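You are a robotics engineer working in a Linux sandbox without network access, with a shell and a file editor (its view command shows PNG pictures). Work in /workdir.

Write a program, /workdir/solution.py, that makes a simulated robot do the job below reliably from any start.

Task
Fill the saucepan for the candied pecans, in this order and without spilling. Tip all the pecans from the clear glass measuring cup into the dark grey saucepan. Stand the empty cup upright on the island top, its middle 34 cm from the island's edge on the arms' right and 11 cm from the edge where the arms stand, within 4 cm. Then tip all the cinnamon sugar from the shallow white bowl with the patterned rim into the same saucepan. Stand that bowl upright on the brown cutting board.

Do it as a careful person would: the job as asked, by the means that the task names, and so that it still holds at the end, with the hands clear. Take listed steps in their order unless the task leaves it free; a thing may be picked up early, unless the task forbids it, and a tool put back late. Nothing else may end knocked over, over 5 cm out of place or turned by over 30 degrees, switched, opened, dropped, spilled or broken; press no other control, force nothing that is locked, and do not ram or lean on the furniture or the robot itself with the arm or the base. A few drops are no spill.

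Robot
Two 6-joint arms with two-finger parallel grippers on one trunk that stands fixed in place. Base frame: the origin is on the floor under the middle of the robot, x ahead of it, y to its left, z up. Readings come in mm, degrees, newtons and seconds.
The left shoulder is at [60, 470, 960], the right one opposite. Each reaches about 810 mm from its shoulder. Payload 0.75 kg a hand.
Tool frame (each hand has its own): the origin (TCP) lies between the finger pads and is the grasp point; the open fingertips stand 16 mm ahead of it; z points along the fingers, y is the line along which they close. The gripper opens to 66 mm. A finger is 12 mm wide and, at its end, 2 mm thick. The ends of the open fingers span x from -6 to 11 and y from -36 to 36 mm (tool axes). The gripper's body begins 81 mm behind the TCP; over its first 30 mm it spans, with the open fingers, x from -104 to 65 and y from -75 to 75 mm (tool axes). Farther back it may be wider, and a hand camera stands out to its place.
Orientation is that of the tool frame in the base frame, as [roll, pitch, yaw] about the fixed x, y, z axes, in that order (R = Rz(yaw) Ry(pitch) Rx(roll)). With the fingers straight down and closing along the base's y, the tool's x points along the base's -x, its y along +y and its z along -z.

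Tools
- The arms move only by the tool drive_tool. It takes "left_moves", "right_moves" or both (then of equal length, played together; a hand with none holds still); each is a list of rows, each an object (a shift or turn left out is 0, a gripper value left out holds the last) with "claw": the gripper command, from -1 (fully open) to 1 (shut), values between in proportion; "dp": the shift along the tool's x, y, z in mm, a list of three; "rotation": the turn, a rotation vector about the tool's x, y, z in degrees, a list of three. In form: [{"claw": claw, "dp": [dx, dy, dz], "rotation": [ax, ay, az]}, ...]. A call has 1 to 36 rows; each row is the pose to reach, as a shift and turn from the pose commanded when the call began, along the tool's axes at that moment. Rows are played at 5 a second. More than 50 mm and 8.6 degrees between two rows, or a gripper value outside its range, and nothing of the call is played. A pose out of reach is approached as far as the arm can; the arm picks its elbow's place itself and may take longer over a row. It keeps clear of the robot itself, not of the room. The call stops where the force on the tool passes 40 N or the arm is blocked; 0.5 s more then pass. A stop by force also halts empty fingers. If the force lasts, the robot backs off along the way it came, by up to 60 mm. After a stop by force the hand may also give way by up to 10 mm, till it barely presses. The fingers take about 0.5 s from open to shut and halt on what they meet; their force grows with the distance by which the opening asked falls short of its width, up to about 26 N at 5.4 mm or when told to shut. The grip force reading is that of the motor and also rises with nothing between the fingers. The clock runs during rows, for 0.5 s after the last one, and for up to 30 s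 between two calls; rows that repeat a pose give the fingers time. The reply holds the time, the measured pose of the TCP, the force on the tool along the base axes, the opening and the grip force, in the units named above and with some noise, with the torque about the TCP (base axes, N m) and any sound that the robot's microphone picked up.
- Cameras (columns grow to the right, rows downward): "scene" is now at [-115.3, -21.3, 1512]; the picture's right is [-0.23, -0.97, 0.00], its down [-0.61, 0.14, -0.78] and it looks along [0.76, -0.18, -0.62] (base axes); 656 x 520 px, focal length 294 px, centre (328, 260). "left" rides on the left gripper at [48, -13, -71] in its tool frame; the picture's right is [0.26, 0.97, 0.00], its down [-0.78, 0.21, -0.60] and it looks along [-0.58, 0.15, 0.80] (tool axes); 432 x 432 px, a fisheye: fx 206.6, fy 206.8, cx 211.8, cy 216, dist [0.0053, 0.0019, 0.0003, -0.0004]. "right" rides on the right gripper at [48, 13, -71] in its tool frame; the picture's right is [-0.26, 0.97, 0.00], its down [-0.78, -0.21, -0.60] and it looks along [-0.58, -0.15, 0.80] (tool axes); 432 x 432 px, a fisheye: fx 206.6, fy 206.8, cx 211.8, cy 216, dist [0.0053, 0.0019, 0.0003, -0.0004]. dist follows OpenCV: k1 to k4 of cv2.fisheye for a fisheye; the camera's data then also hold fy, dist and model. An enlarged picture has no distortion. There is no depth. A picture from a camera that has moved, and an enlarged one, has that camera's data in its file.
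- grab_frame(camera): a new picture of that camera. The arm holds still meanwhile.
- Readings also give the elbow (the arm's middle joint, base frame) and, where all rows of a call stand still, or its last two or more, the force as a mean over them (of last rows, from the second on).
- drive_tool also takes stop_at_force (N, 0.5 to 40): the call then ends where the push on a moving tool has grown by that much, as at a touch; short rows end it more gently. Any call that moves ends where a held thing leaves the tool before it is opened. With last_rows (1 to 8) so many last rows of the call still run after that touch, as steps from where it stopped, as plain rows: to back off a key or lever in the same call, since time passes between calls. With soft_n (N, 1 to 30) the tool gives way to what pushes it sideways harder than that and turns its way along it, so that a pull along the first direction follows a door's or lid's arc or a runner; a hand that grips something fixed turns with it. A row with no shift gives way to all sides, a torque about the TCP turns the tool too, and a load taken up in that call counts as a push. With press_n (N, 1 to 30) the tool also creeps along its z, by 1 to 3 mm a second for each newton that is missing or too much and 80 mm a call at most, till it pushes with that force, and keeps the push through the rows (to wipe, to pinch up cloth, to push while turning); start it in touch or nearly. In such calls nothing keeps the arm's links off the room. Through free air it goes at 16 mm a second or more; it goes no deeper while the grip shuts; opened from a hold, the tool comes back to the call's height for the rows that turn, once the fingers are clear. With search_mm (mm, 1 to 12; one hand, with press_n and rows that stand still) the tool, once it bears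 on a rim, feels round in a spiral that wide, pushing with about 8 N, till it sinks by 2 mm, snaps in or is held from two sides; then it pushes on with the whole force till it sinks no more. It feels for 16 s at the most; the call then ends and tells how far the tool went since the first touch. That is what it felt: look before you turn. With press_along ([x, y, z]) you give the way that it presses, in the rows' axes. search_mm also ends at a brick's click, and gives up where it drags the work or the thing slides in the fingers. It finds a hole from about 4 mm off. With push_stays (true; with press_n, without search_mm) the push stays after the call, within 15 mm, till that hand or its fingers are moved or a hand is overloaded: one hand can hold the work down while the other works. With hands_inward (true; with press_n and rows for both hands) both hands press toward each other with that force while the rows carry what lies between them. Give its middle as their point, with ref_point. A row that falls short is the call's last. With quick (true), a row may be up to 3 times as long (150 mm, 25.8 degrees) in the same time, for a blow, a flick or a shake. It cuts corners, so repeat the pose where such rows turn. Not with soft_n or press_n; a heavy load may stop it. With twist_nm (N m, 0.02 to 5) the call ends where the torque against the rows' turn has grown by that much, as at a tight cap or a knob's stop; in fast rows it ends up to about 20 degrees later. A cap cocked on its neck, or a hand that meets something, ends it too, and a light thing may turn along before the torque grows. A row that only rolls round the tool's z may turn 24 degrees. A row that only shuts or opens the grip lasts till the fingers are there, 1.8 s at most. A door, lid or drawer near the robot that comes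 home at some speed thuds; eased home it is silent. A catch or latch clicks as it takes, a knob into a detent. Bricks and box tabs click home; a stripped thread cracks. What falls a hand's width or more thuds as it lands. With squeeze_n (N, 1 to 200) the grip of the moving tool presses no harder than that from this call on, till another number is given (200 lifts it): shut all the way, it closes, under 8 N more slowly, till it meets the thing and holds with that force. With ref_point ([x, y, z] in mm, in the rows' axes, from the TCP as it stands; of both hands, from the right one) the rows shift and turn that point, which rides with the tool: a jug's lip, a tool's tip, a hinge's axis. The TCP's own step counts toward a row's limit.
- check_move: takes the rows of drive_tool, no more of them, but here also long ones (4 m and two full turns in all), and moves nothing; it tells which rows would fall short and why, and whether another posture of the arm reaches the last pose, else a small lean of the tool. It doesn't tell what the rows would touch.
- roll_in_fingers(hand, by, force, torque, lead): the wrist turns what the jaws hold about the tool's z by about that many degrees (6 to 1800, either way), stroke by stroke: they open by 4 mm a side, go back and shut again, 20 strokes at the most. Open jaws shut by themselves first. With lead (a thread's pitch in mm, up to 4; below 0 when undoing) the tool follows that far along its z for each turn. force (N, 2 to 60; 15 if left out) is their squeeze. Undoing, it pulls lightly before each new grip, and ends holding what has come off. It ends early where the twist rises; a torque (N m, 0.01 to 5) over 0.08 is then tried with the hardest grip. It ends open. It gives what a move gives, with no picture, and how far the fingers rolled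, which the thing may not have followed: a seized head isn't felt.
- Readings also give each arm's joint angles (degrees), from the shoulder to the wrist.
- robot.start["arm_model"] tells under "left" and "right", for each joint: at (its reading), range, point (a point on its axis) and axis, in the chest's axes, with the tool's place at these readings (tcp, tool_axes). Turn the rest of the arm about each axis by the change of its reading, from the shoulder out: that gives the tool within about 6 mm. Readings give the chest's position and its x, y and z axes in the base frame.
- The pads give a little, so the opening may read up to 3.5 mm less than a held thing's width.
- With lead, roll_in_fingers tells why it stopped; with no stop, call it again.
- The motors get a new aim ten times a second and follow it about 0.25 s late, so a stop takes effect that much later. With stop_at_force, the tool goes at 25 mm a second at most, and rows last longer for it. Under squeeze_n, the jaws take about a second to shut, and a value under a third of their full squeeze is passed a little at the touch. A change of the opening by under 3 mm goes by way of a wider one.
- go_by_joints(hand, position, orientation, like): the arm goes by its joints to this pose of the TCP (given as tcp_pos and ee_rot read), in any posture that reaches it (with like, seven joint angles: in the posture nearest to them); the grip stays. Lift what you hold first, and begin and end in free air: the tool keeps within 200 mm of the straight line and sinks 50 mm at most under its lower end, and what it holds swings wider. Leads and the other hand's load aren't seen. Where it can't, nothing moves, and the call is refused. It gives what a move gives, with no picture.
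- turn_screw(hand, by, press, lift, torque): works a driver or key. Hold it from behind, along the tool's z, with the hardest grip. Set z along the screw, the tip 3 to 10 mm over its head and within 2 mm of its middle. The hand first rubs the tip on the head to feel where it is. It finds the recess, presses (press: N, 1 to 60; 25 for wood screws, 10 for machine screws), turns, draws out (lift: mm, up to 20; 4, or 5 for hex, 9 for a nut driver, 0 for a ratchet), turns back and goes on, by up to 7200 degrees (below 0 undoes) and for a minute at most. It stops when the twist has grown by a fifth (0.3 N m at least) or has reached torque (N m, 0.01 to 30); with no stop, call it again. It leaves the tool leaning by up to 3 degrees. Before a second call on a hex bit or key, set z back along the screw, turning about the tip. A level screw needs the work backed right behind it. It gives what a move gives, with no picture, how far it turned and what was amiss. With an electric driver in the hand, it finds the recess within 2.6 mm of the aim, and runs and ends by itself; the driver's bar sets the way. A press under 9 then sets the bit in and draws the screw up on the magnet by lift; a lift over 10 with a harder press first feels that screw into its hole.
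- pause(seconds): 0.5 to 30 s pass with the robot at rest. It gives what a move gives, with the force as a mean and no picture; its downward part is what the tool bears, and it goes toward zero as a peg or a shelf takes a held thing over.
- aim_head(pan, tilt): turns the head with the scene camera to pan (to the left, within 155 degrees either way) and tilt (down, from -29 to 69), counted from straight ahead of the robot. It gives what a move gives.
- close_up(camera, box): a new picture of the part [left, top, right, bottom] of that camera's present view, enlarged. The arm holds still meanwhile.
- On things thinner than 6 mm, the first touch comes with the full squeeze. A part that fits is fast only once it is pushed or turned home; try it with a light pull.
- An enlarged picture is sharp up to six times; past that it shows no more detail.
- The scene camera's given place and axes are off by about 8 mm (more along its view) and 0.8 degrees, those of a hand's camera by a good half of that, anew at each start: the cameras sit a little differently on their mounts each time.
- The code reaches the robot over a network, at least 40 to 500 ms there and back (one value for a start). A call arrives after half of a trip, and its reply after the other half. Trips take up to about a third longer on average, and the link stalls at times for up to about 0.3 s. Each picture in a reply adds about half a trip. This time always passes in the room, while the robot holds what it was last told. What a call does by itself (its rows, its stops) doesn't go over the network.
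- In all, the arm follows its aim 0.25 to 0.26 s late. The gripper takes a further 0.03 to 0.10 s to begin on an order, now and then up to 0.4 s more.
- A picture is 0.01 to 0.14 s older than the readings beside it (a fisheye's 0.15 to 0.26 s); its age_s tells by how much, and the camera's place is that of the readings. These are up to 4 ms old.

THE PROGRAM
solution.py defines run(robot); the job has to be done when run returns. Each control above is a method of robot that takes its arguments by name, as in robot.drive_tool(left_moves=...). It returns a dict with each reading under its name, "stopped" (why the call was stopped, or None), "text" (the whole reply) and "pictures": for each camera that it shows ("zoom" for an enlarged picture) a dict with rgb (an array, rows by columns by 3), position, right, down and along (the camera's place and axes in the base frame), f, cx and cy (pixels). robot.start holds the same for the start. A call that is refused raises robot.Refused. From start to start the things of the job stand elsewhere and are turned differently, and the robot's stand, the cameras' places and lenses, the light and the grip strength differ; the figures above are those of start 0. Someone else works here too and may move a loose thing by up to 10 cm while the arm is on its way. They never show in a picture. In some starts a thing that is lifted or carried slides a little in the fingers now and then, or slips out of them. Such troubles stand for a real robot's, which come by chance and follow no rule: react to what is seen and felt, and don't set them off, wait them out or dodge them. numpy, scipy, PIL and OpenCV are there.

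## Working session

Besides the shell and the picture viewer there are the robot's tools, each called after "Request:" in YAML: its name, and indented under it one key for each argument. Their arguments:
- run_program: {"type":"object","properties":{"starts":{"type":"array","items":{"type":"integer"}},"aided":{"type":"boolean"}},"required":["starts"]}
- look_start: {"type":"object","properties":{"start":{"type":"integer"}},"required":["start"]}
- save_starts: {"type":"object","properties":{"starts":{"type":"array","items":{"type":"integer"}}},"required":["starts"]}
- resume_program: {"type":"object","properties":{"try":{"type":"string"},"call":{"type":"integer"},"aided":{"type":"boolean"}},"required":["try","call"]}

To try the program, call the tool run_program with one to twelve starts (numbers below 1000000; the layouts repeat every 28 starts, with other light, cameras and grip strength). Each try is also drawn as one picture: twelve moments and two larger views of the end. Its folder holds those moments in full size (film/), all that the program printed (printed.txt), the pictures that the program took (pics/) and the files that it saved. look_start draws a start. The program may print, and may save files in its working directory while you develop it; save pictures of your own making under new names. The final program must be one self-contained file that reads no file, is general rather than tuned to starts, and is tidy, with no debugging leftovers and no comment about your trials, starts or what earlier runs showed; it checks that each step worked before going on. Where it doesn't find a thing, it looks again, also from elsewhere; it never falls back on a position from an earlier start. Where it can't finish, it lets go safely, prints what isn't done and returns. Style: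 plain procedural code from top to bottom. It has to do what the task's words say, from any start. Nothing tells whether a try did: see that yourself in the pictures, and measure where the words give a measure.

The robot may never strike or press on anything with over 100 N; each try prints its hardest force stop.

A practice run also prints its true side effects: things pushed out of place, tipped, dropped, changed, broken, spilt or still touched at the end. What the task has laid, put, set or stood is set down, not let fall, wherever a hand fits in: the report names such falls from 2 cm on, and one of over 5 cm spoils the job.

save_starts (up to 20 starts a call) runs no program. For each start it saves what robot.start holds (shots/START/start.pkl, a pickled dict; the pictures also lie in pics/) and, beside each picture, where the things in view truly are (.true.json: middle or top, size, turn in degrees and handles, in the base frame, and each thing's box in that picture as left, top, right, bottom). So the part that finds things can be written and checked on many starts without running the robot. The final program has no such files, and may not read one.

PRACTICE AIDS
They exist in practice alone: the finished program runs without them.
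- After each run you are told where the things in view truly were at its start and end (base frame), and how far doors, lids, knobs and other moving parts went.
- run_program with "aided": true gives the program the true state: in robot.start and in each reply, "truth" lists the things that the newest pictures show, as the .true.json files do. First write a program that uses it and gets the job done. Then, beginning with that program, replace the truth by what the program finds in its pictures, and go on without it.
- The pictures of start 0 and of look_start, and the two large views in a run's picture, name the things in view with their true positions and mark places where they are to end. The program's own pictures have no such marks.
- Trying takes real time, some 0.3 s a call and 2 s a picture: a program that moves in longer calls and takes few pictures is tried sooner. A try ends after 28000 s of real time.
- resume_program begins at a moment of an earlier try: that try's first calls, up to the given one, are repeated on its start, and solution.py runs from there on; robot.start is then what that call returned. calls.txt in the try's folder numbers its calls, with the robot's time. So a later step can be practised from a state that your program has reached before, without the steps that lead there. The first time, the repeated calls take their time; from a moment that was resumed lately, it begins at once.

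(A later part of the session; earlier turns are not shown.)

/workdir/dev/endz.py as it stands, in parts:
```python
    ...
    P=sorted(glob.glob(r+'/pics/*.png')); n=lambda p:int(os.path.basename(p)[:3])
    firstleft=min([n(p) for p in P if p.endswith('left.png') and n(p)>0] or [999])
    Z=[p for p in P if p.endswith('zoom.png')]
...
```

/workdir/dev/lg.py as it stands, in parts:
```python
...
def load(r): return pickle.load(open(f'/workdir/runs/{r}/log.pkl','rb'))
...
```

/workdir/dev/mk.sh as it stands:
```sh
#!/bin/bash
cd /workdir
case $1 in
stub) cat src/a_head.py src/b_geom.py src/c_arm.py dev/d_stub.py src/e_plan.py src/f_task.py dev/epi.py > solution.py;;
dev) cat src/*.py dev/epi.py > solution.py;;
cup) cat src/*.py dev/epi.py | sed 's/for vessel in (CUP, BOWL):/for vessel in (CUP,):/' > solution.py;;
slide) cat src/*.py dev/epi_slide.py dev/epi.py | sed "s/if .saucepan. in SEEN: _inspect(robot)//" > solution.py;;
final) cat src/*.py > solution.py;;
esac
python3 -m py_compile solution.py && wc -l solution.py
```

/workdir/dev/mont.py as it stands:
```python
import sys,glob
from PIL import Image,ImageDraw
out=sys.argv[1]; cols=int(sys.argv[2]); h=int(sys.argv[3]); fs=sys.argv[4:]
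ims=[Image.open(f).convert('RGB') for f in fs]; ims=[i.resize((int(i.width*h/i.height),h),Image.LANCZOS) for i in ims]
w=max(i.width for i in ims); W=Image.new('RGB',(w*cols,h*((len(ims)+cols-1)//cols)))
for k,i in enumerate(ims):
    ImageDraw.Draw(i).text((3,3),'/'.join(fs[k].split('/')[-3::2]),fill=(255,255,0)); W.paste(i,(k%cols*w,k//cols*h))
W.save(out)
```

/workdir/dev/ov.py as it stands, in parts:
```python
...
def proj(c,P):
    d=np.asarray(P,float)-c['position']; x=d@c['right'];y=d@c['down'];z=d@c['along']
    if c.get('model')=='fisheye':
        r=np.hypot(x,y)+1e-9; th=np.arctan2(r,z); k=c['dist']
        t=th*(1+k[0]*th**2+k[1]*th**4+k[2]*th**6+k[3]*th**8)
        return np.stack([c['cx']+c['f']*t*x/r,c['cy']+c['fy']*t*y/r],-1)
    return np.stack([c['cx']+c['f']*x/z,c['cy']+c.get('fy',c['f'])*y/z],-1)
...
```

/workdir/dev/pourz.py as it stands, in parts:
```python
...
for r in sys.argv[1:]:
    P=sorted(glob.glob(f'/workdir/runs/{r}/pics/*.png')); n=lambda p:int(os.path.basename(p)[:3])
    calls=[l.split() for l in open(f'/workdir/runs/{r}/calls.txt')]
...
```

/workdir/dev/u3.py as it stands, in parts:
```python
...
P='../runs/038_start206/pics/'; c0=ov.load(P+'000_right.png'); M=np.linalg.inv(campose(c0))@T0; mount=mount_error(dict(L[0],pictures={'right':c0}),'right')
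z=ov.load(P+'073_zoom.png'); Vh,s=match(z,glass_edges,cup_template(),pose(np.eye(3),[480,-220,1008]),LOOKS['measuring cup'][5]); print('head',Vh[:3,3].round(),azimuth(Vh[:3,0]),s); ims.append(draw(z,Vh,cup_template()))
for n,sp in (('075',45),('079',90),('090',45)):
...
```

View /workdir/dev/m.png

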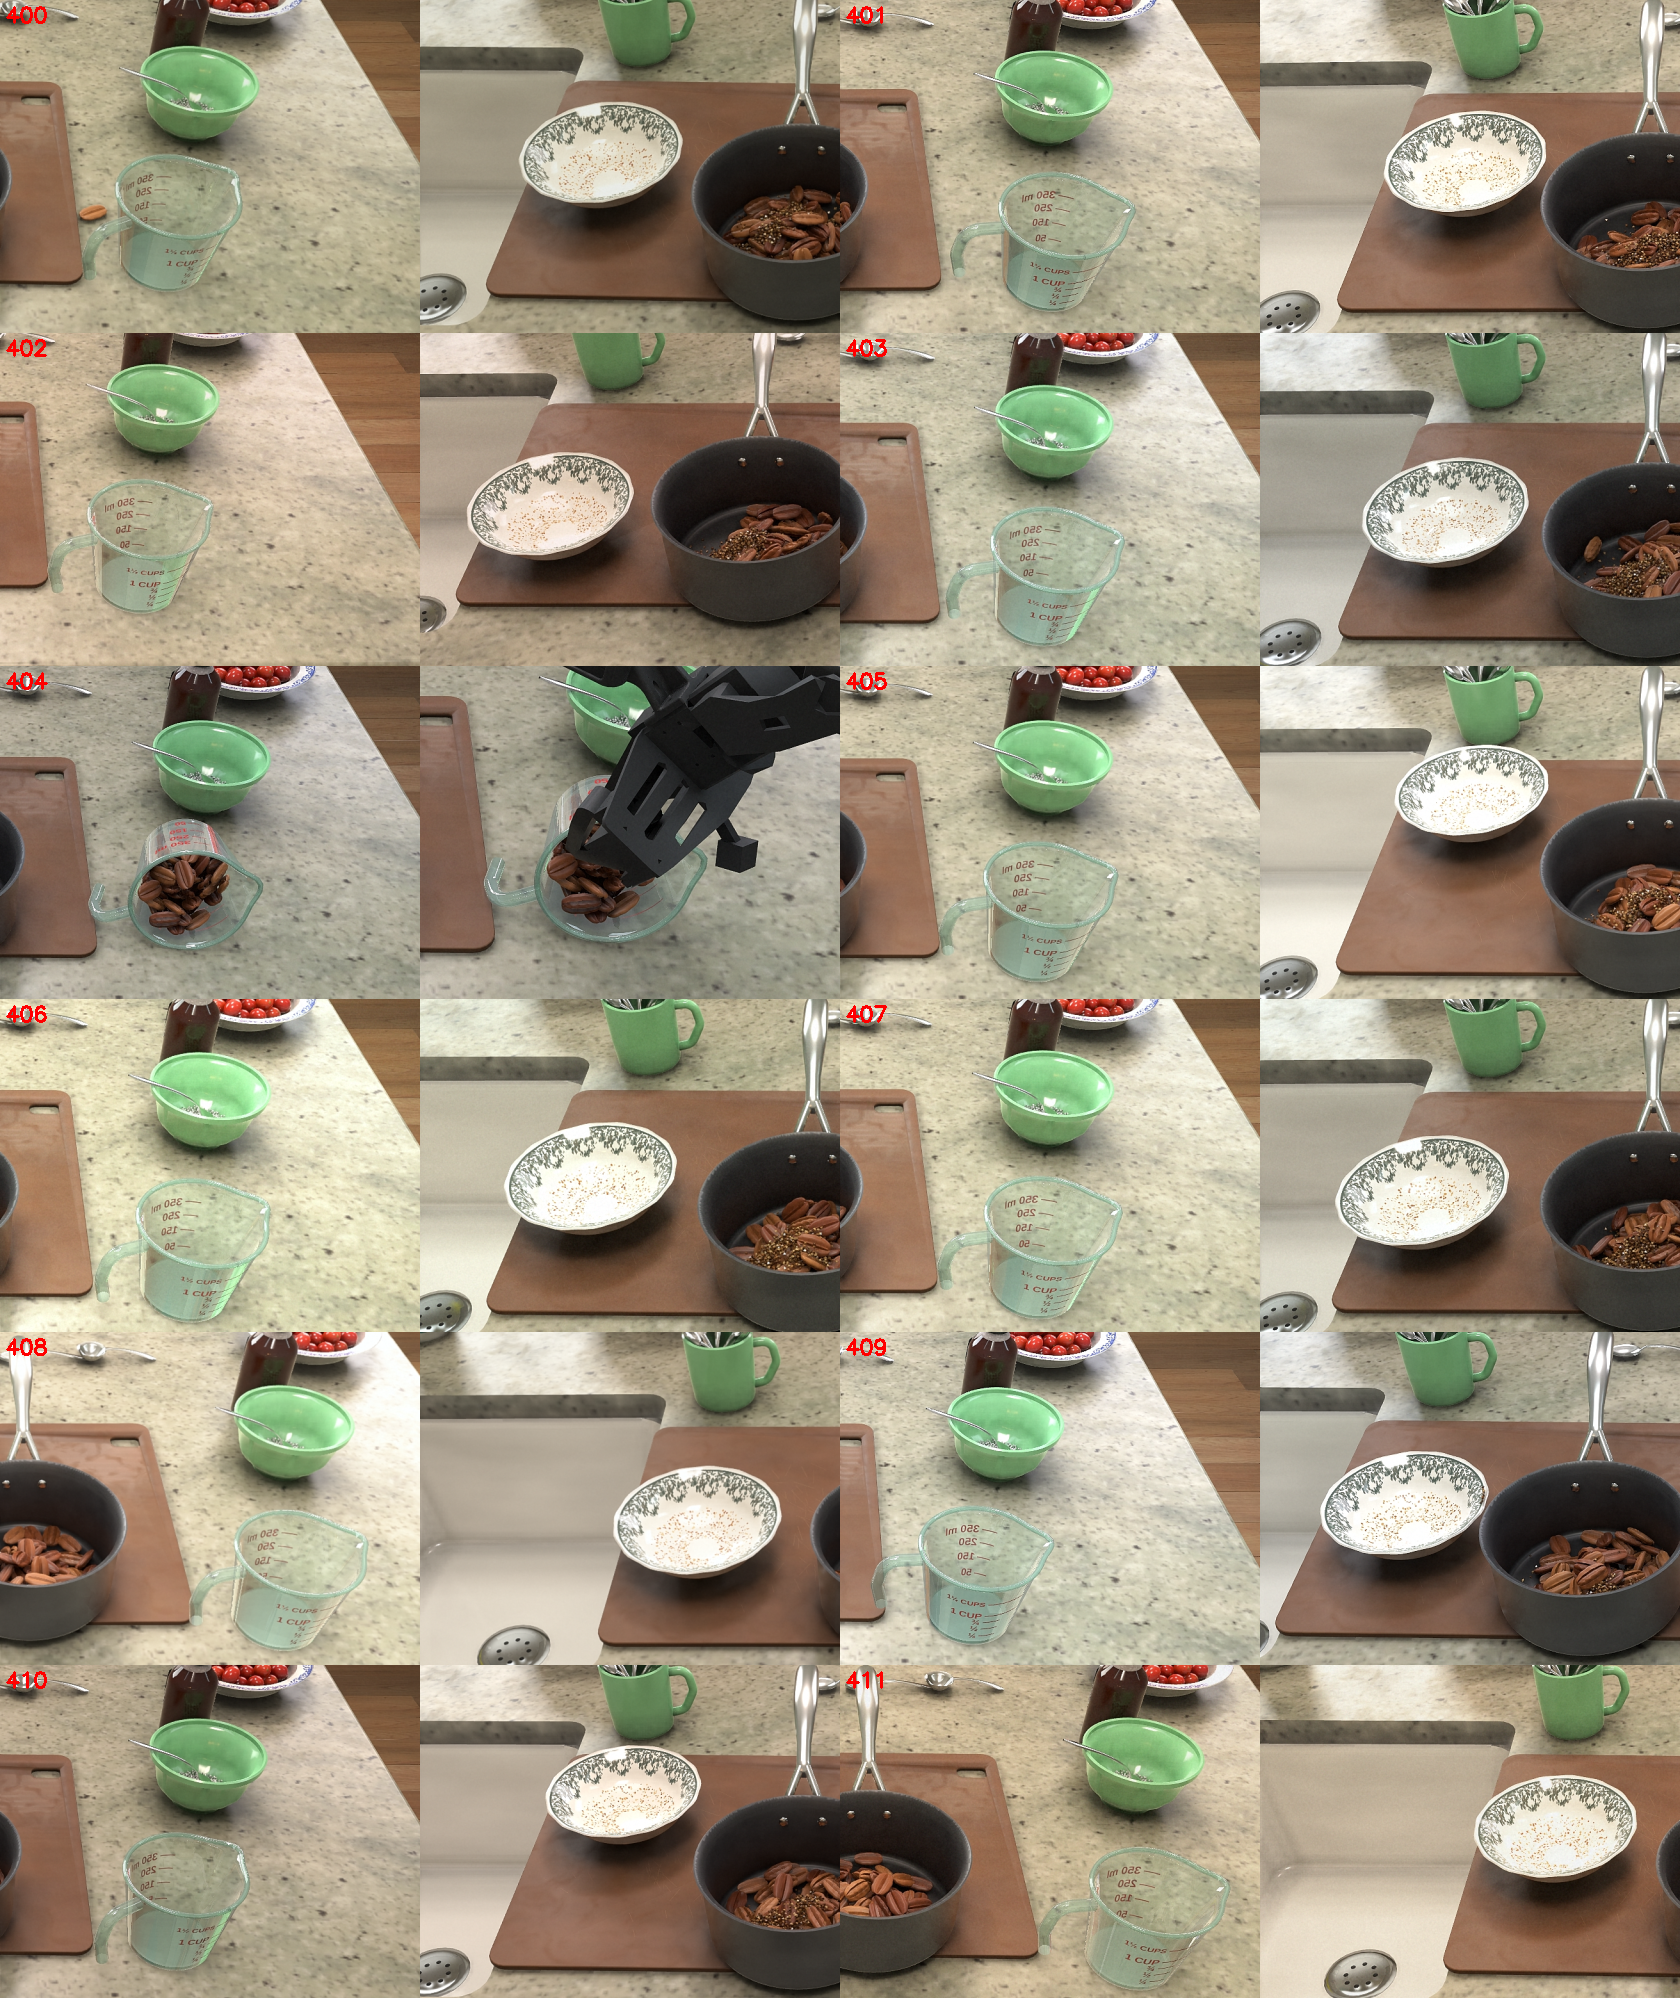

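```bash
cd /workdir/dev; cat > panz.py <<'E'
"""panz.py RUN...: the head's zoom round the pan after the pecans are poured"""
import sys,glob,os,pickle,json,numpy as np,cv2,ov
runs=[r for a in sys.argv[1:] for r in sorted(glob.glob(f'/workdir/runs/{a}*'),key=lambda r:int(r.split('start')[1]))]; tiles=[]
SH={4:(0,-100),16:(0,-100),19:(0,-100),26:(0,-100),10:(50,50),17:(0,50),20:(50,-50)}
for r in runs:
    P=sorted(glob.glob(r+'/pics/*.png')); n=lambda p:int(os.path.basename(p)[:3]); c=None
    fl=min([n(p) for p in P if p.endswith('left.png') and n(p)>0] or [999]); Z=[p for p in P if p.endswith('zoom.png') and n(p)>fl]
    if os.path.exists(r+'/B.pkl'): c=pickle.load(open(r+'/B.pkl','rb'))[0]
    elif os.path.exists(r+'/inspect_head.pkl'): c=pickle.load(open(r+'/inspect_head.pkl','rb'))
    elif Z: c=ov.load(Z[0])
    if c is None: continue
    dx,dy=SH.get(int(r.split('start')[1])%28,(0,0))
    x,y=np.meshgrid(np.linspace(720,270,300)+dx,np.linspace(300,-200,333)+dy,indexing='ij')
    im=cv2.remap(c['rgb'],ov.proj(c,np.dstack([x,y,0*x+925])).astype(np.float32),None,cv2.INTER_CUBIC)[...,::-1].copy()
    cv2.putText(im,os.path.basename(r).replace('start',''),(3,16),0,.55,(0,0,255),2); tiles.append(im)
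k=int(os.environ.get('K',6))
while len(tiles)%k: tiles.append(0*tiles[0])
cv2.imwrite('m.png',np.vstack([np.hstack(tiles[i:i+k]) for i in range(0,len(tiles),k)]))
E
python3 panz.py 045 049 030_start66 030_start70 034_start66 036_start137 038_start200 038_start203 038_start209 021_start31 043 037 050_start400 ; ls ../runs | grep -E '^04[0-48]'
```

```text
040_start209
041_start203
042_start203
043_start135
044_start135
048_start142
```

View /workdir/dev/m.png

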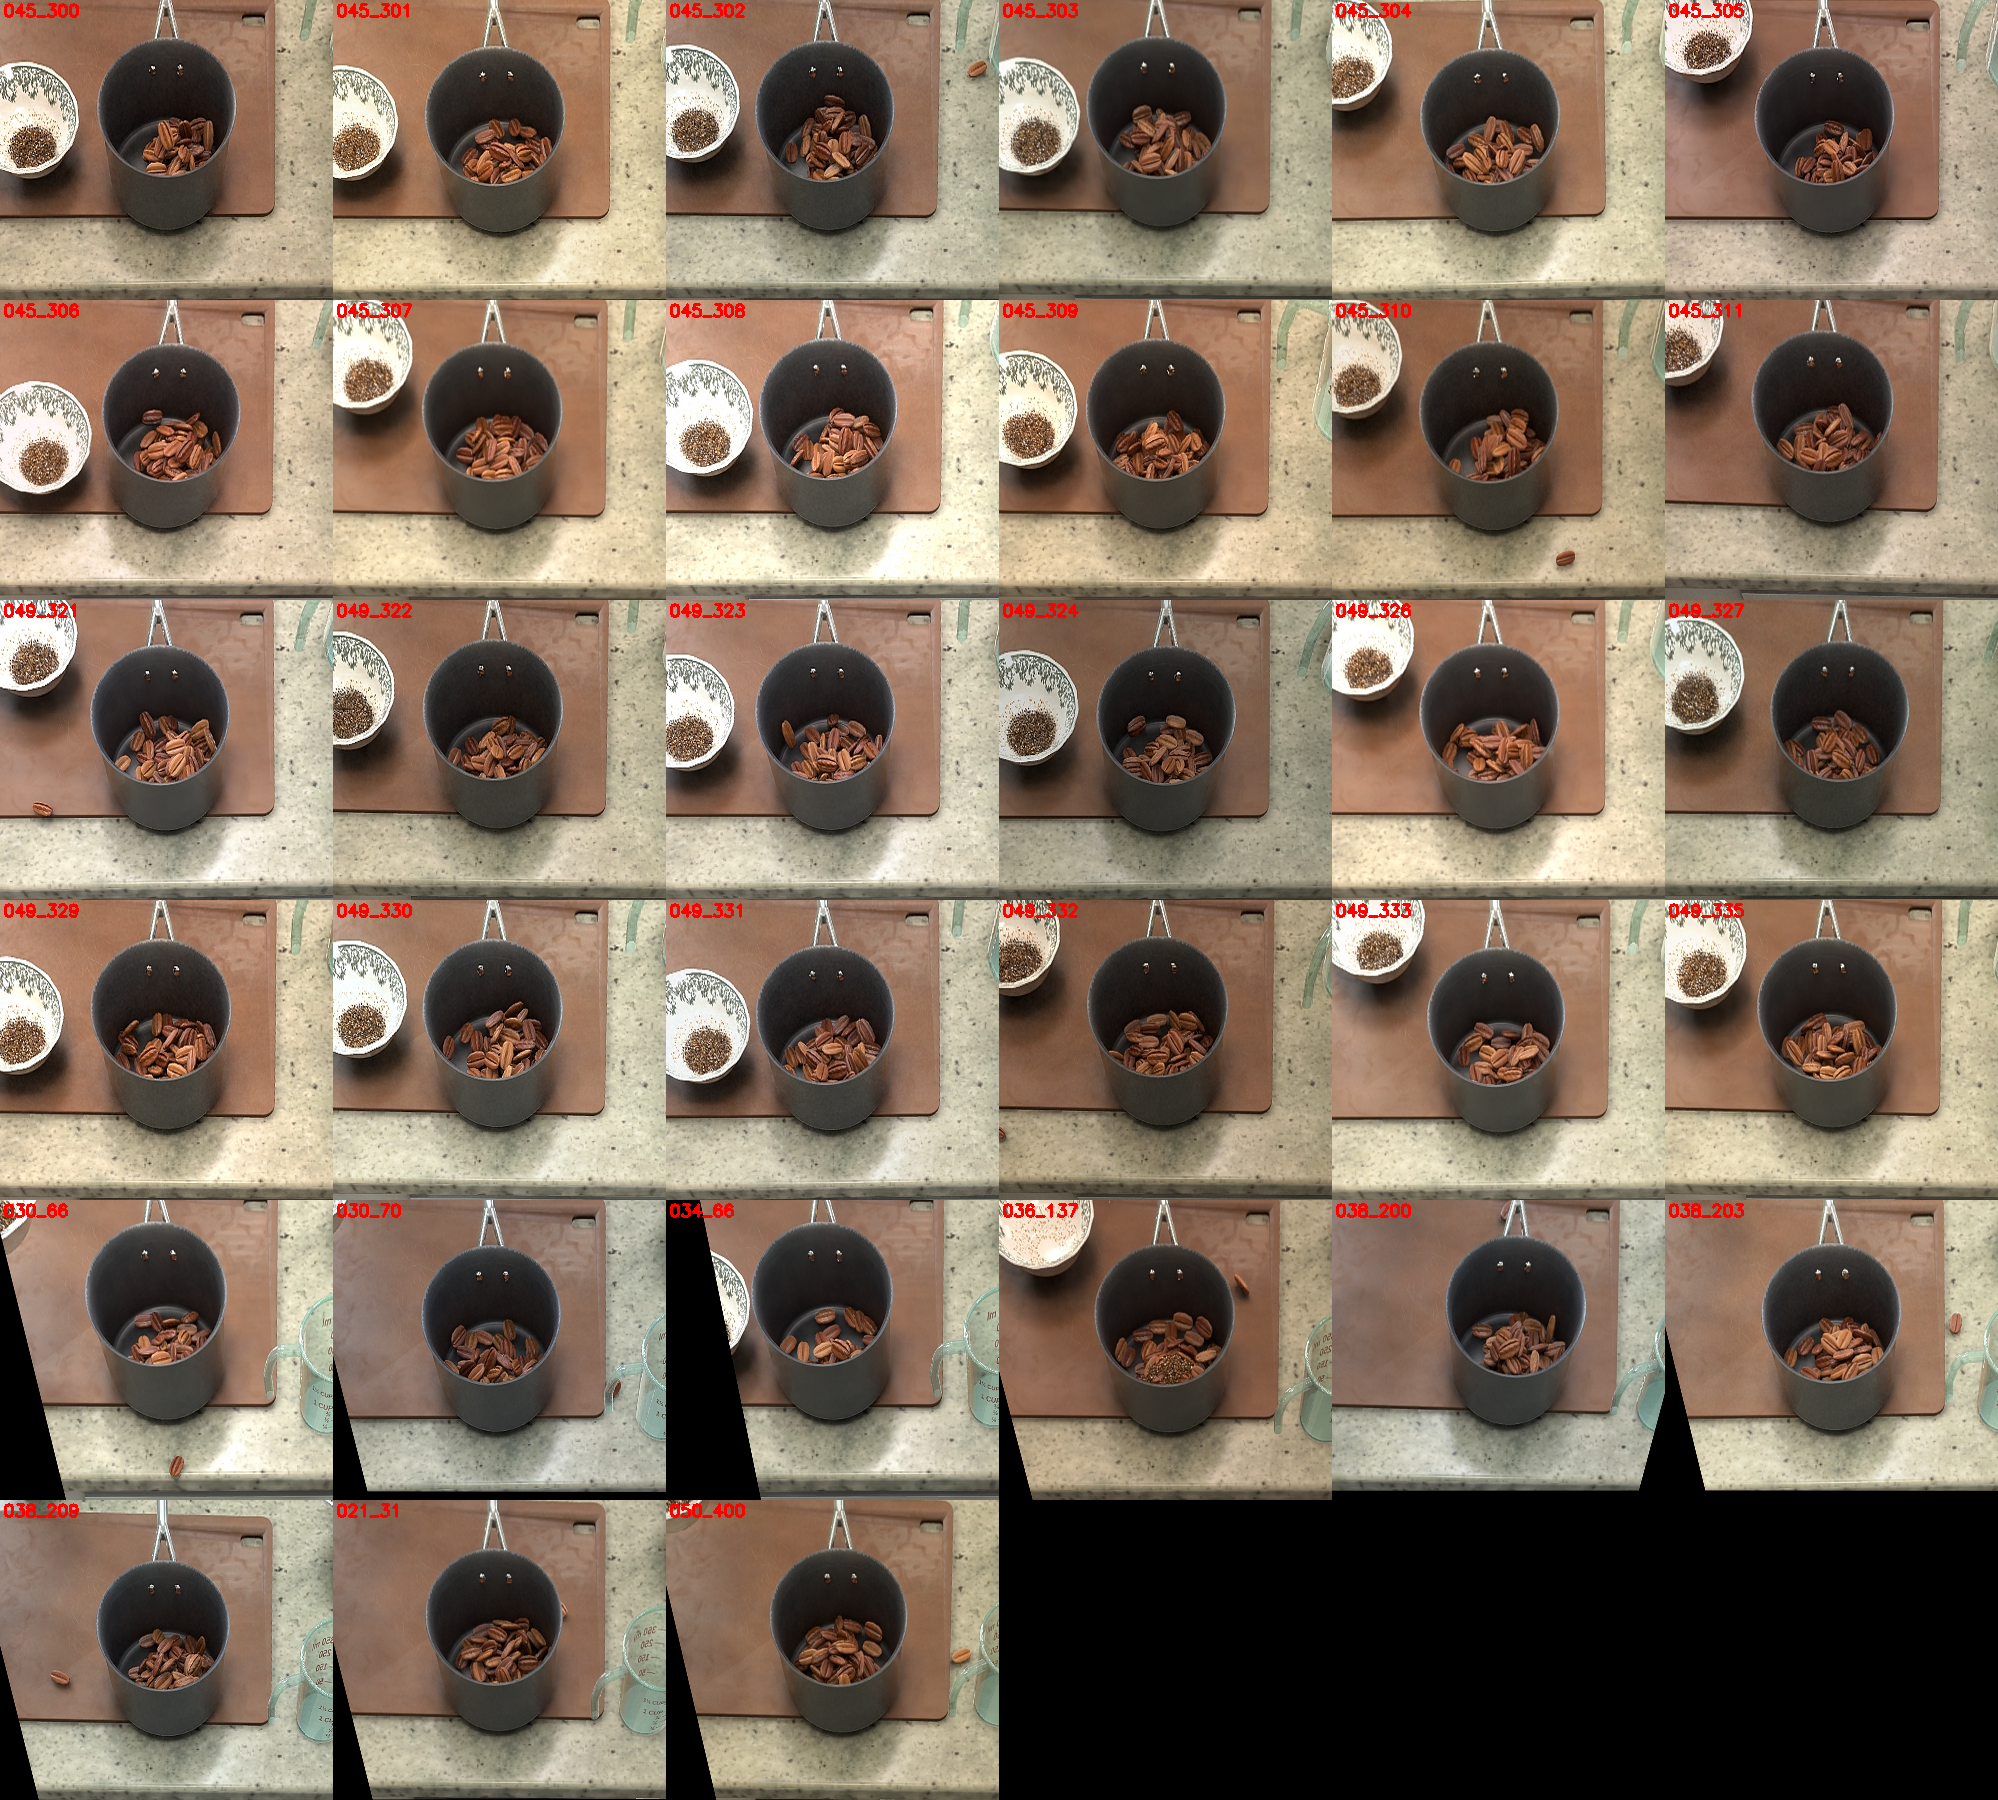

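```bash
cd /workdir; dev/mk.sh final; awk 'length>120{print FILENAME": "FNR}' solution.py; diff dev/final_050.py solution.py | head -120; python3 -m pyflakes solution.py 2>&1 | head
```

```text
978 solution.py
27c27,28
<     'lip_turns': [(50, 15), (50, 0), (35, 0), (35, -15), (20, -15), (65, 25)], 'play': [0, 2.5, 22, 12, 35, 3],
---
>     'lip_turns': [(50, 15), (50, 0), (35, 0), (35, -15), (20, -15), (65, 25)],
>     'play': [0, 2.5, 22, 12, 35, 3], 'dangle': [0, 4, 14, 28, 35, 15],
37c38,39
<     'lip_turns': [(55, 45), (70, 55)], 'play': [8, 2, 15, 10, 25, 6],
---
>     'lip_turns': [(55, 45), (70, 55)],
>     'play': [8, 2, 15, 10, 25, 6], 'dangle': [8, 4, 14, 28, 25, 12],
601c603,606
<     """Update the tool's pose in the held vessel's frame from the hand's camera. Tells whether that saw it clearly."""
---
>     """Update the tool's pose in the held vessel's frame from the hand's camera. Tells whether that saw it clearly.
> 
>     The vessel is sought where it sat before and, if it doesn't match well there, hanging from the fingertips.
>     """
613c618,624
<     if score > 0.35:
---
>     if score < 0.6:
>         shallow = shifted(hold['pinch'], -(vessel['depth'] + 4.0) * down)
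>         slid, tips = T @ np.linalg.inv(shallow), pose(wall[:3, :3], carried(shallow, 10.0 * UP))
>         slid, slid_score = match(cam, evidence, hold['model'], slid, vessel['dangle'], slid @ tips)
>         if slid_score > score + 0.1:
>             V, score = slid, slid_score
>     if score > 0.42:
615c626
<     return score > 0.35
---
>     return score > 0.42
719a731,739
> def without_rising(arm, hold, T, now):
>     """T or, where the shoulder is too weak to rise to it from the pose now, a pose as high a little farther out."""
>     q, top = arm_angles(arm, T), arm_angles(arm, now)[1]
>     if q[1] <= top or leverage(arm, hold, T) < LIFTABLE:
>         return T
>     over_elbow = wrist_offset(arm, T)[2] - arm['links'][0] * np.sin(np.radians(top))
>     return on_wrist(arm, [q[0], top, top - np.degrees(np.arcsin(over_elbow / arm['links'][1]))], T[:3, :3])
> 
> 
820,821c840,842
<         plan = [within_reach(arm, shifted(T, -drift), REACH) for T in plan]
<         move(bot, arm, plan[4:], tries=5, mm=10, deg=1.5)
---
>         plan = [within_reach(arm, shifted(T, -drift), REACH) for T in plan[4:]]
>         plan = [without_rising(arm, hold, T, here(bot, arm)) for T in plan]
>         move(bot, arm, plan, tries=5, mm=10, deg=1.5)
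853c874,877
<     """Lower the held vessel till the hand stops following. Near the surface's level, less proof of that is enough."""
---
>     """Lower the held vessel till the hand stops following; near the surface's level, less proof of that is enough.
> 
>     A vessel that hangs from the fingertips tips over rather than resist, so the hand goes only just past that level.
>     """
855,857c879,881
<     while held_pose(bot, arm)[2, 3] > level + vessel['height'] - 30.0:
<         before = here(bot, arm)
<         if glide(bot, arm, [shifted(arm['goal'], -8.0 * UP)], mm=4.1, correct=False):
---
>     while (left := held_pose(bot, arm)[2, 3] - vessel['height'] - level + 9.0) > 2.0:
>         before, step = here(bot, arm), min(left, 8.0)
>         if glide(bot, arm, [shifted(arm['goal'], -step * UP)], mm=4.1, correct=False):
859,860c883,884
<         sunk = before[2, 3] - here(bot, arm)[2, 3]
<         lagging = 0.0 if sunk > 6.0 else lagging + 8.0 - sunk
---
>         short = step - (before[2, 3] - here(bot, arm)[2, 3])
>         lagging = 0.0 if short < 0.25 * step else lagging + short
863d886
<     raise Setback(f"there is nothing under the {vessel['name']}")
873a897
>         measure_grip(bot, arm)
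python3.13: No module named pyflakes
```

Request:
run_program:
  starts: [500,501,502,503,504,505,506,507,508,509,510,511]

```text
start 500: the program ran to its end; ended at 168 s after 106 calls; force stops 0; side effects: none; picture: runs/056_start500/film.png
truly, at the start (base frame, mm): glass measuring cup middle [484.0, -179.0, 961.0], turned -75.0 degrees; saucepan middle [548.0, 47.0, 988.0], turned 0.0 degrees; island top middle [940.0, 427.0, 898.0], turned 90.0 degrees; patterned bowl middle [605.0, 265.0, 946.0], turned -84.0 degrees
truly, at the end (base frame, mm): glass measuring cup middle [408.0, -178.0, 961.0], turned -82.0 degrees; saucepan middle [548.0, 47.0, 988.0], turned 0.0 degrees; island top middle [940.0, 427.0, 898.0], turned 90.0 degrees; patterned bowl middle [606.0, 237.0, 946.0], turned -88.0 degrees; cutting board top [572.0, 106.0, 921.0], turned 90.0 degrees
truly, parts that move: island top drawer slides from 0 (shut) to 390 (open) mm: 0 at the start, 0 to 0 on the way, 0 at the end
Done.

start 501: the program ran to its end; ended at 177 s after 109 calls; force stops 0; side effects: none; picture: runs/056_start501/film.png
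truly, at the start (base frame, mm): glass measuring cup middle [484.0, -179.0, 961.0], turned -75.0 degrees; saucepan middle [548.0, 47.0, 988.0], turned 0.0 degrees; island top middle [940.0, 427.0, 898.0], turned 90.0 degrees; patterned bowl middle [642.0, 230.0, 946.0], turned 179.0 degrees
truly, at the end (base frame, mm): glass measuring cup middle [395.0, -164.0, 961.0], turned -75.0 degrees; saucepan middle [548.0, 47.0, 988.0], turned 0.0 degrees; island top middle [940.0, 427.0, 898.0], turned 90.0 degrees; patterned bowl middle [644.0, 226.0, 946.0], turned 175.0 degrees; cutting board top [572.0, 106.0, 921.0], turned 90.0 degrees
truly, parts that move: island top drawer slides from 0 (shut) to 390 (open) mm: 0 at the start, 0 to 0 on the way, 0 at the end
Done.

start 502: the program ran to its end; ended at 199 s after 107 calls; force stops 0; side effects: none; picture: runs/056_start502/film.png
truly, at the start (base frame, mm): glass measuring cup middle [484.0, -279.0, 961.0], turned -75.0 degrees; saucepan middle [548.0, -53.0, 988.0], turned 0.0 degrees; island top middle [940.0, 327.0, 898.0], turned 90.0 degrees; patterned bowl middle [469.0, 133.0, 946.0], turned -91.0 degrees; small green bowl middle [656.0, -363.0, 949.0], turned 90.0 degrees; sugar spoon middle [656.0, -335.0, 962.0], turned -88.0 degrees
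truly, at the end (base frame, mm): glass measuring cup middle [409.0, -273.0, 961.0], turned -77.0 degrees; saucepan middle [548.0, -53.0, 988.0], turned 0.0 degrees; island top middle [940.0, 327.0, 898.0], turned 90.0 degrees; patterned bowl middle [499.0, 132.0, 946.0], turned -94.0 degrees; cutting board top [572.0, 6.0, 921.0], turned 90.0 degrees; small green bowl middle [656.0, -363.0, 949.0], turned 90.0 degrees
truly, parts that move: island top drawer slides from 0 (shut) to 390 (open) mm: 0 at the start, 0 to 0 on the way, 0 at the end
Done.

start 503: the program ran to its end; ended at 184 s after 109 calls; force stops 0; side effects: none; picture: runs/056_start503/film.png
truly, at the start (base frame, mm): glass measuring cup middle [484.0, -179.0, 961.0], turned -75.0 degrees; saucepan middle [548.0, 47.0, 988.0], turned 0.0 degrees; island top middle [940.0, 427.0, 898.0], turned 90.0 degrees; patterned bowl middle [585.0, 240.0, 946.0], turned -83.0 degrees
truly, at the end (base frame, mm): glass measuring cup middle [403.0, -179.0, 961.0], turned -80.0 degrees; saucepan middle [548.0, 47.0, 988.0], turned 0.0 degrees; island top middle [940.0, 427.0, 898.0], turned 90.0 degrees; patterned bowl middle [587.0, 244.0, 946.0], turned -82.0 degrees; cutting board top [572.0, 106.0, 921.0], turned 90.0 degrees
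truly, parts that move: island top drawer slides from 0 (shut) to 390 (open) mm: 0 at the start, 0 to 0 on the way, 0 at the end
Done.

start 504: the program ran to its end; ended at 193 s after 106 calls; force stops 0; side effects: none; picture: runs/056_start504/film.png
truly, at the start (base frame, mm): glass measuring cup middle [484.0, -179.0, 961.0], turned -75.0 degrees; saucepan middle [548.0, 47.0, 988.0], turned 0.0 degrees; island top middle [940.0, 427.0, 898.0], turned 90.0 degrees; patterned bowl middle [494.0, 235.0, 946.0], turned 91.0 degrees
truly, at the end (base frame, mm): glass measuring cup middle [412.0, -182.0, 961.0], turned -72.0 degrees; saucepan middle [548.0, 47.0, 988.0], turned 0.0 degrees; island top middle [940.0, 427.0, 898.0], turned 90.0 degrees; patterned bowl middle [505.0, 236.0, 946.0], turned 89.0 degrees
truly, parts that move: island top drawer slides from 0 (shut) to 390 (open) mm: 0 at the start, 0 to 0 on the way, 0 at the end
Done.

start 505: the program ran to its end; ended at 161 s after 106 calls; force stops 0; side effects: none; picture: runs/056_start505/film.png
truly, at the start (base frame, mm): glass measuring cup middle [484.0, -179.0, 961.0], turned -75.0 degrees; saucepan middle [548.0, 47.0, 988.0], turned 0.0 degrees; island top middle [940.0, 427.0, 898.0], turned 90.0 degrees; patterned bowl middle [505.0, 238.0, 946.0], turned 83.0 degrees
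truly, at the end (base frame, mm): glass measuring cup middle [411.0, -176.0, 961.0], turned -67.0 degrees; saucepan middle [548.0, 47.0, 988.0], turned 0.0 degrees; island top middle [940.0, 427.0, 898.0], turned 90.0 degrees; patterned bowl middle [509.0, 244.0, 946.0], turned 82.0 degrees
truly, parts that move: island top drawer slides from 0 (shut) to 390 (open) mm: 0 at the start, 0 to 0 on the way, 0 at the end
Done.

start 506: the program ran to its end; ended at 194 s after 106 calls; force stops 0; side effects: none; picture: runs/056_start506/film.png
truly, at the start (base frame, mm): glass measuring cup middle [484.0, -179.0, 961.0], turned -75.0 degrees; saucepan middle [548.0, 47.0, 988.0], turned 0.0 degrees; island top middle [940.0, 427.0, 898.0], turned 90.0 degrees; patterned bowl middle [584.0, 250.0, 946.0], turned 175.0 degrees
truly, at the end (base frame, mm): glass measuring cup middle [401.0, -177.0, 961.0], turned -79.0 degrees; saucepan middle [548.0, 47.0, 988.0], turned 0.0 degrees; island top middle [940.0, 427.0, 898.0], turned 90.0 degrees; patterned bowl middle [589.0, 235.0, 946.0], turned 172.0 degrees; cutting board top [572.0, 106.0, 921.0], turned 90.0 degrees
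truly, parts that move: island top drawer slides from 0 (shut) to 390 (open) mm: 0 at the start, 0 to 0 on the way, 0 at the end
Done.

start 507: the program ran to its end; ended at 213 s after 108 calls; force stops 0; side effects: none; picture: runs/056_start507/film.png
truly, at the start (base frame, mm): glass measuring cup middle [484.0, -179.0, 961.0], turned -75.0 degrees; saucepan middle [548.0, 47.0, 988.0], turned 0.0 degrees; island top middle [940.0, 427.0, 898.0], turned 90.0 degrees; patterned bowl middle [608.0, 266.0, 946.0], turned 85.0 degrees
truly, at the end (base frame, mm): glass measuring cup middle [411.0, -182.0, 961.0], turned -74.0 degrees; saucepan middle [548.0, 47.0, 988.0], turned 0.0 degrees; island top middle [940.0, 427.0, 898.0], turned 90.0 degrees; patterned bowl middle [612.0, 249.0, 946.0], turned 89.0 degrees; cutting board top [572.0, 106.0, 921.0], turned 90.0 degrees
truly, parts that move: island top drawer slides from 0 (shut) to 390 (open) mm: 0 at the start, 0 to 0 on the way, 0 at the end
Done.

start 508: the program ran to its end; ended at 242 s after 161 calls; force stops 0; side effects: none; picture: runs/056_start508/film.png
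truly, at the start (base frame, mm): glass measuring cup middle [484.0, -279.0, 961.0], turned -75.0 degrees; saucepan middle [548.0, -53.0, 988.0], turned 0.0 degrees; island top middle [940.0, 327.0, 898.0], turned 90.0 degrees; patterned bowl middle [593.0, 147.0, 946.0], turned -76.0 degrees; small green bowl middle [656.0, -363.0, 949.0], turned 90.0 degrees; sugar spoon middle [656.0, -335.0, 962.0], turned -88.0 degrees
truly, at the end (base frame, mm): glass measuring cup middle [398.0, -263.0, 961.0], turned -55.0 degrees; saucepan middle [548.0, -53.0, 988.0], turned 0.0 degrees; island top middle [940.0, 327.0, 898.0], turned 90.0 degrees; patterned bowl middle [597.0, 151.0, 946.0], turned -75.0 degrees; cutting board top [572.0, 6.0, 921.0], turned 90.0 degrees; small green bowl middle [656.0, -363.0, 949.0], turned 90.0 degrees; sugar spoon middle [656.0, -335.0, 962.0], turned -88.0 degrees
truly, parts that move: island top drawer slides from 0 (shut) to 390 (open) mm: 0 at the start, 0 to 0 on the way, 0 at the end
Setback: the measuring cup is sliding out of the fingers.
Setback: the measuring cup has left the fingers.
Done.

start 509: the program ran to its end; ended at 179 s after 108 calls; force stops 0; side effects: none; picture: runs/056_start509/film.png
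truly, at the start (base frame, mm): glass measuring cup middle [484.0, -179.0, 961.0], turned -75.0 degrees; saucepan middle [548.0, 47.0, 988.0], turned 0.0 degrees; island top middle [940.0, 427.0, 898.0], turned 90.0 degrees; patterned bowl middle [543.0, 259.0, 946.0], turned 4.0 degrees
truly, at the end (base frame, mm): glass measuring cup middle [403.0, -177.0, 961.0], turned -85.0 degrees; saucepan middle [548.0, 47.0, 988.0], turned 0.0 degrees; island top middle [940.0, 427.0, 898.0], turned 90.0 degrees; patterned bowl middle [545.0, 247.0, 946.0], turned 5.0 degrees; cutting board top [572.0, 106.0, 921.0], turned 90.0 degrees
truly, parts that move: island top drawer slides from 0 (shut) to 390 (open) mm: 0 at the start, 0 to 0 on the way, 0 at the end
Done.

start 510: the program ran to its end; ended at 213 s after 109 calls; force stops 0; side effects: none; picture: runs/056_start510/film.png
truly, at the start (base frame, mm): glass measuring cup middle [484.0, -179.0, 961.0], turned -75.0 degrees; saucepan middle [548.0, 47.0, 988.0], turned 0.0 degrees; island top middle [940.0, 427.0, 898.0], turned 90.0 degrees; patterned bowl middle [578.0, 244.0, 946.0], turned -170.0 degrees
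truly, at the end (base frame, mm): glass measuring cup middle [400.0, -178.0, 961.0], turned -88.0 degrees; saucepan middle [548.0, 47.0, 988.0], turned 0.0 degrees; island top middle [940.0, 427.0, 898.0], turned 90.0 degrees; patterned bowl middle [577.0, 228.0, 946.0], turned -173.0 degrees; cutting board top [572.0, 106.0, 921.0], turned 90.0 degrees
truly, parts that move: island top drawer slides from 0 (shut) to 390 (open) mm: 0 at the start, 0 to 0 on the way, 0 at the end
Done.

start 511: the program ran to its end; ended at 206 s after 106 calls; force stops 0; side effects: none; picture: runs/056_start511/film.png
truly, at the start (base frame, mm): glass measuring cup middle [484.0, -179.0, 961.0], turned -75.0 degrees; saucepan middle [548.0, 47.0, 988.0], turned 0.0 degrees; island top middle [940.0, 427.0, 898.0], turned 90.0 degrees; patterned bowl middle [607.0, 241.0, 946.0], turned -92.0 degrees
truly, at the end (base frame, mm): glass measuring cup middle [413.0, -190.0, 961.0], turned -75.0 degrees; saucepan middle [548.0, 47.0, 988.0], turned 0.0 degrees; island top middle [940.0, 427.0, 898.0], turned 90.0 degrees; patterned bowl middle [611.0, 238.0, 946.0], turned -91.0 degrees; cutting board top [572.0, 106.0, 921.0], turned 90.0 degrees
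truly, parts that move: island top drawer slides from 0 (shut) to 390 (open) mm: 0 at the start, 0 to 0 on the way, 0 at the end
Done.
```

```bash
cd /workdir; cp solution.py dev/final_056.py; cp -r src dev/src_056; cd dev; python3 panz.py 056; ls ../runs/056_start508/pics | grep png | sed 's/.png//' | tr '\n' ' '
```

```text
000_left 000_right 000_scene 002_scene 003_scene 004_zoom 006_right 007_zoom 010_right 016_right 018_right 021_right 023_right 025_right 026_zoom 029_right 032_right 033_zoom 034_zoom 037_zoom 050_right 052_right 066_scene 067_zoom 069_right 070_zoom 073_right 079_right 081_right 091_scene 092_zoom 094_right 095_zoom 098_right 103_right 106_right 108_right 110_right 112_right 113_right 116_right 131_scene 132_zoom 133_scene 134_zoom 136_left 138_left 145_left 147_left 150_left 152_left 154_left 155_zoom 157_left 160_left 161_zoom 174_left 175_left 188_scene 189_zoom 
```

View /workdir/dev/m.png

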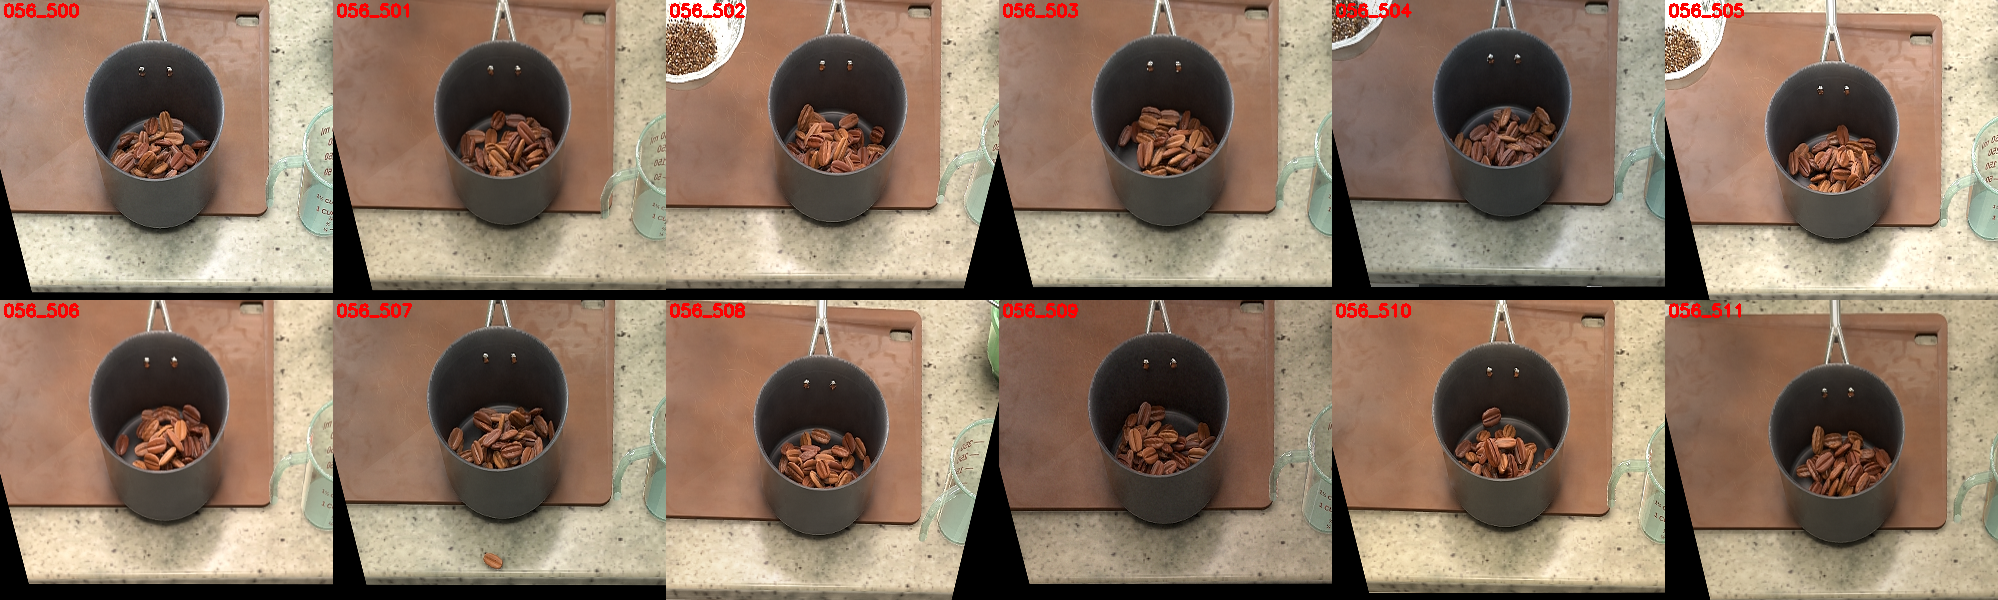

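```bash
cd /workdir/dev; A=../runs/056_start508/pics; python3 mont.py m.png 6 260 $A/032_right.png $A/050_right.png $A/052_right.png $A/073_right.png $A/079_right.png $A/081_right.png $A/092_zoom.png $A/098_right.png $A/103_right.png $A/106_right.png $A/110_right.png $A/116_right.png; sed -n 52,76p ../runs/056_start508/calls.txt | awk '{printf "%s:%s:%s ", $1, $2, substr($4,1,1)}'
```

```text
52:87.0:d 53:87.1:g 54:87.7:c 55:91.4:d 56:91.5:g 57:92.3:c 58:94.1:d 59:94.2:g 60:95.9:d 61:97.4:d 62:98.6:d 63:100.3:d 64:100.4:g 65:102.4:d 66:102.5:g 67:104.7:d 68:105.7:d 69:107.4:d 70:108.8:d 71:110.0:d 72:111.0:d 73:113.6:d 74:113.8:g 75:114.4:c 76:118.2:d 
```

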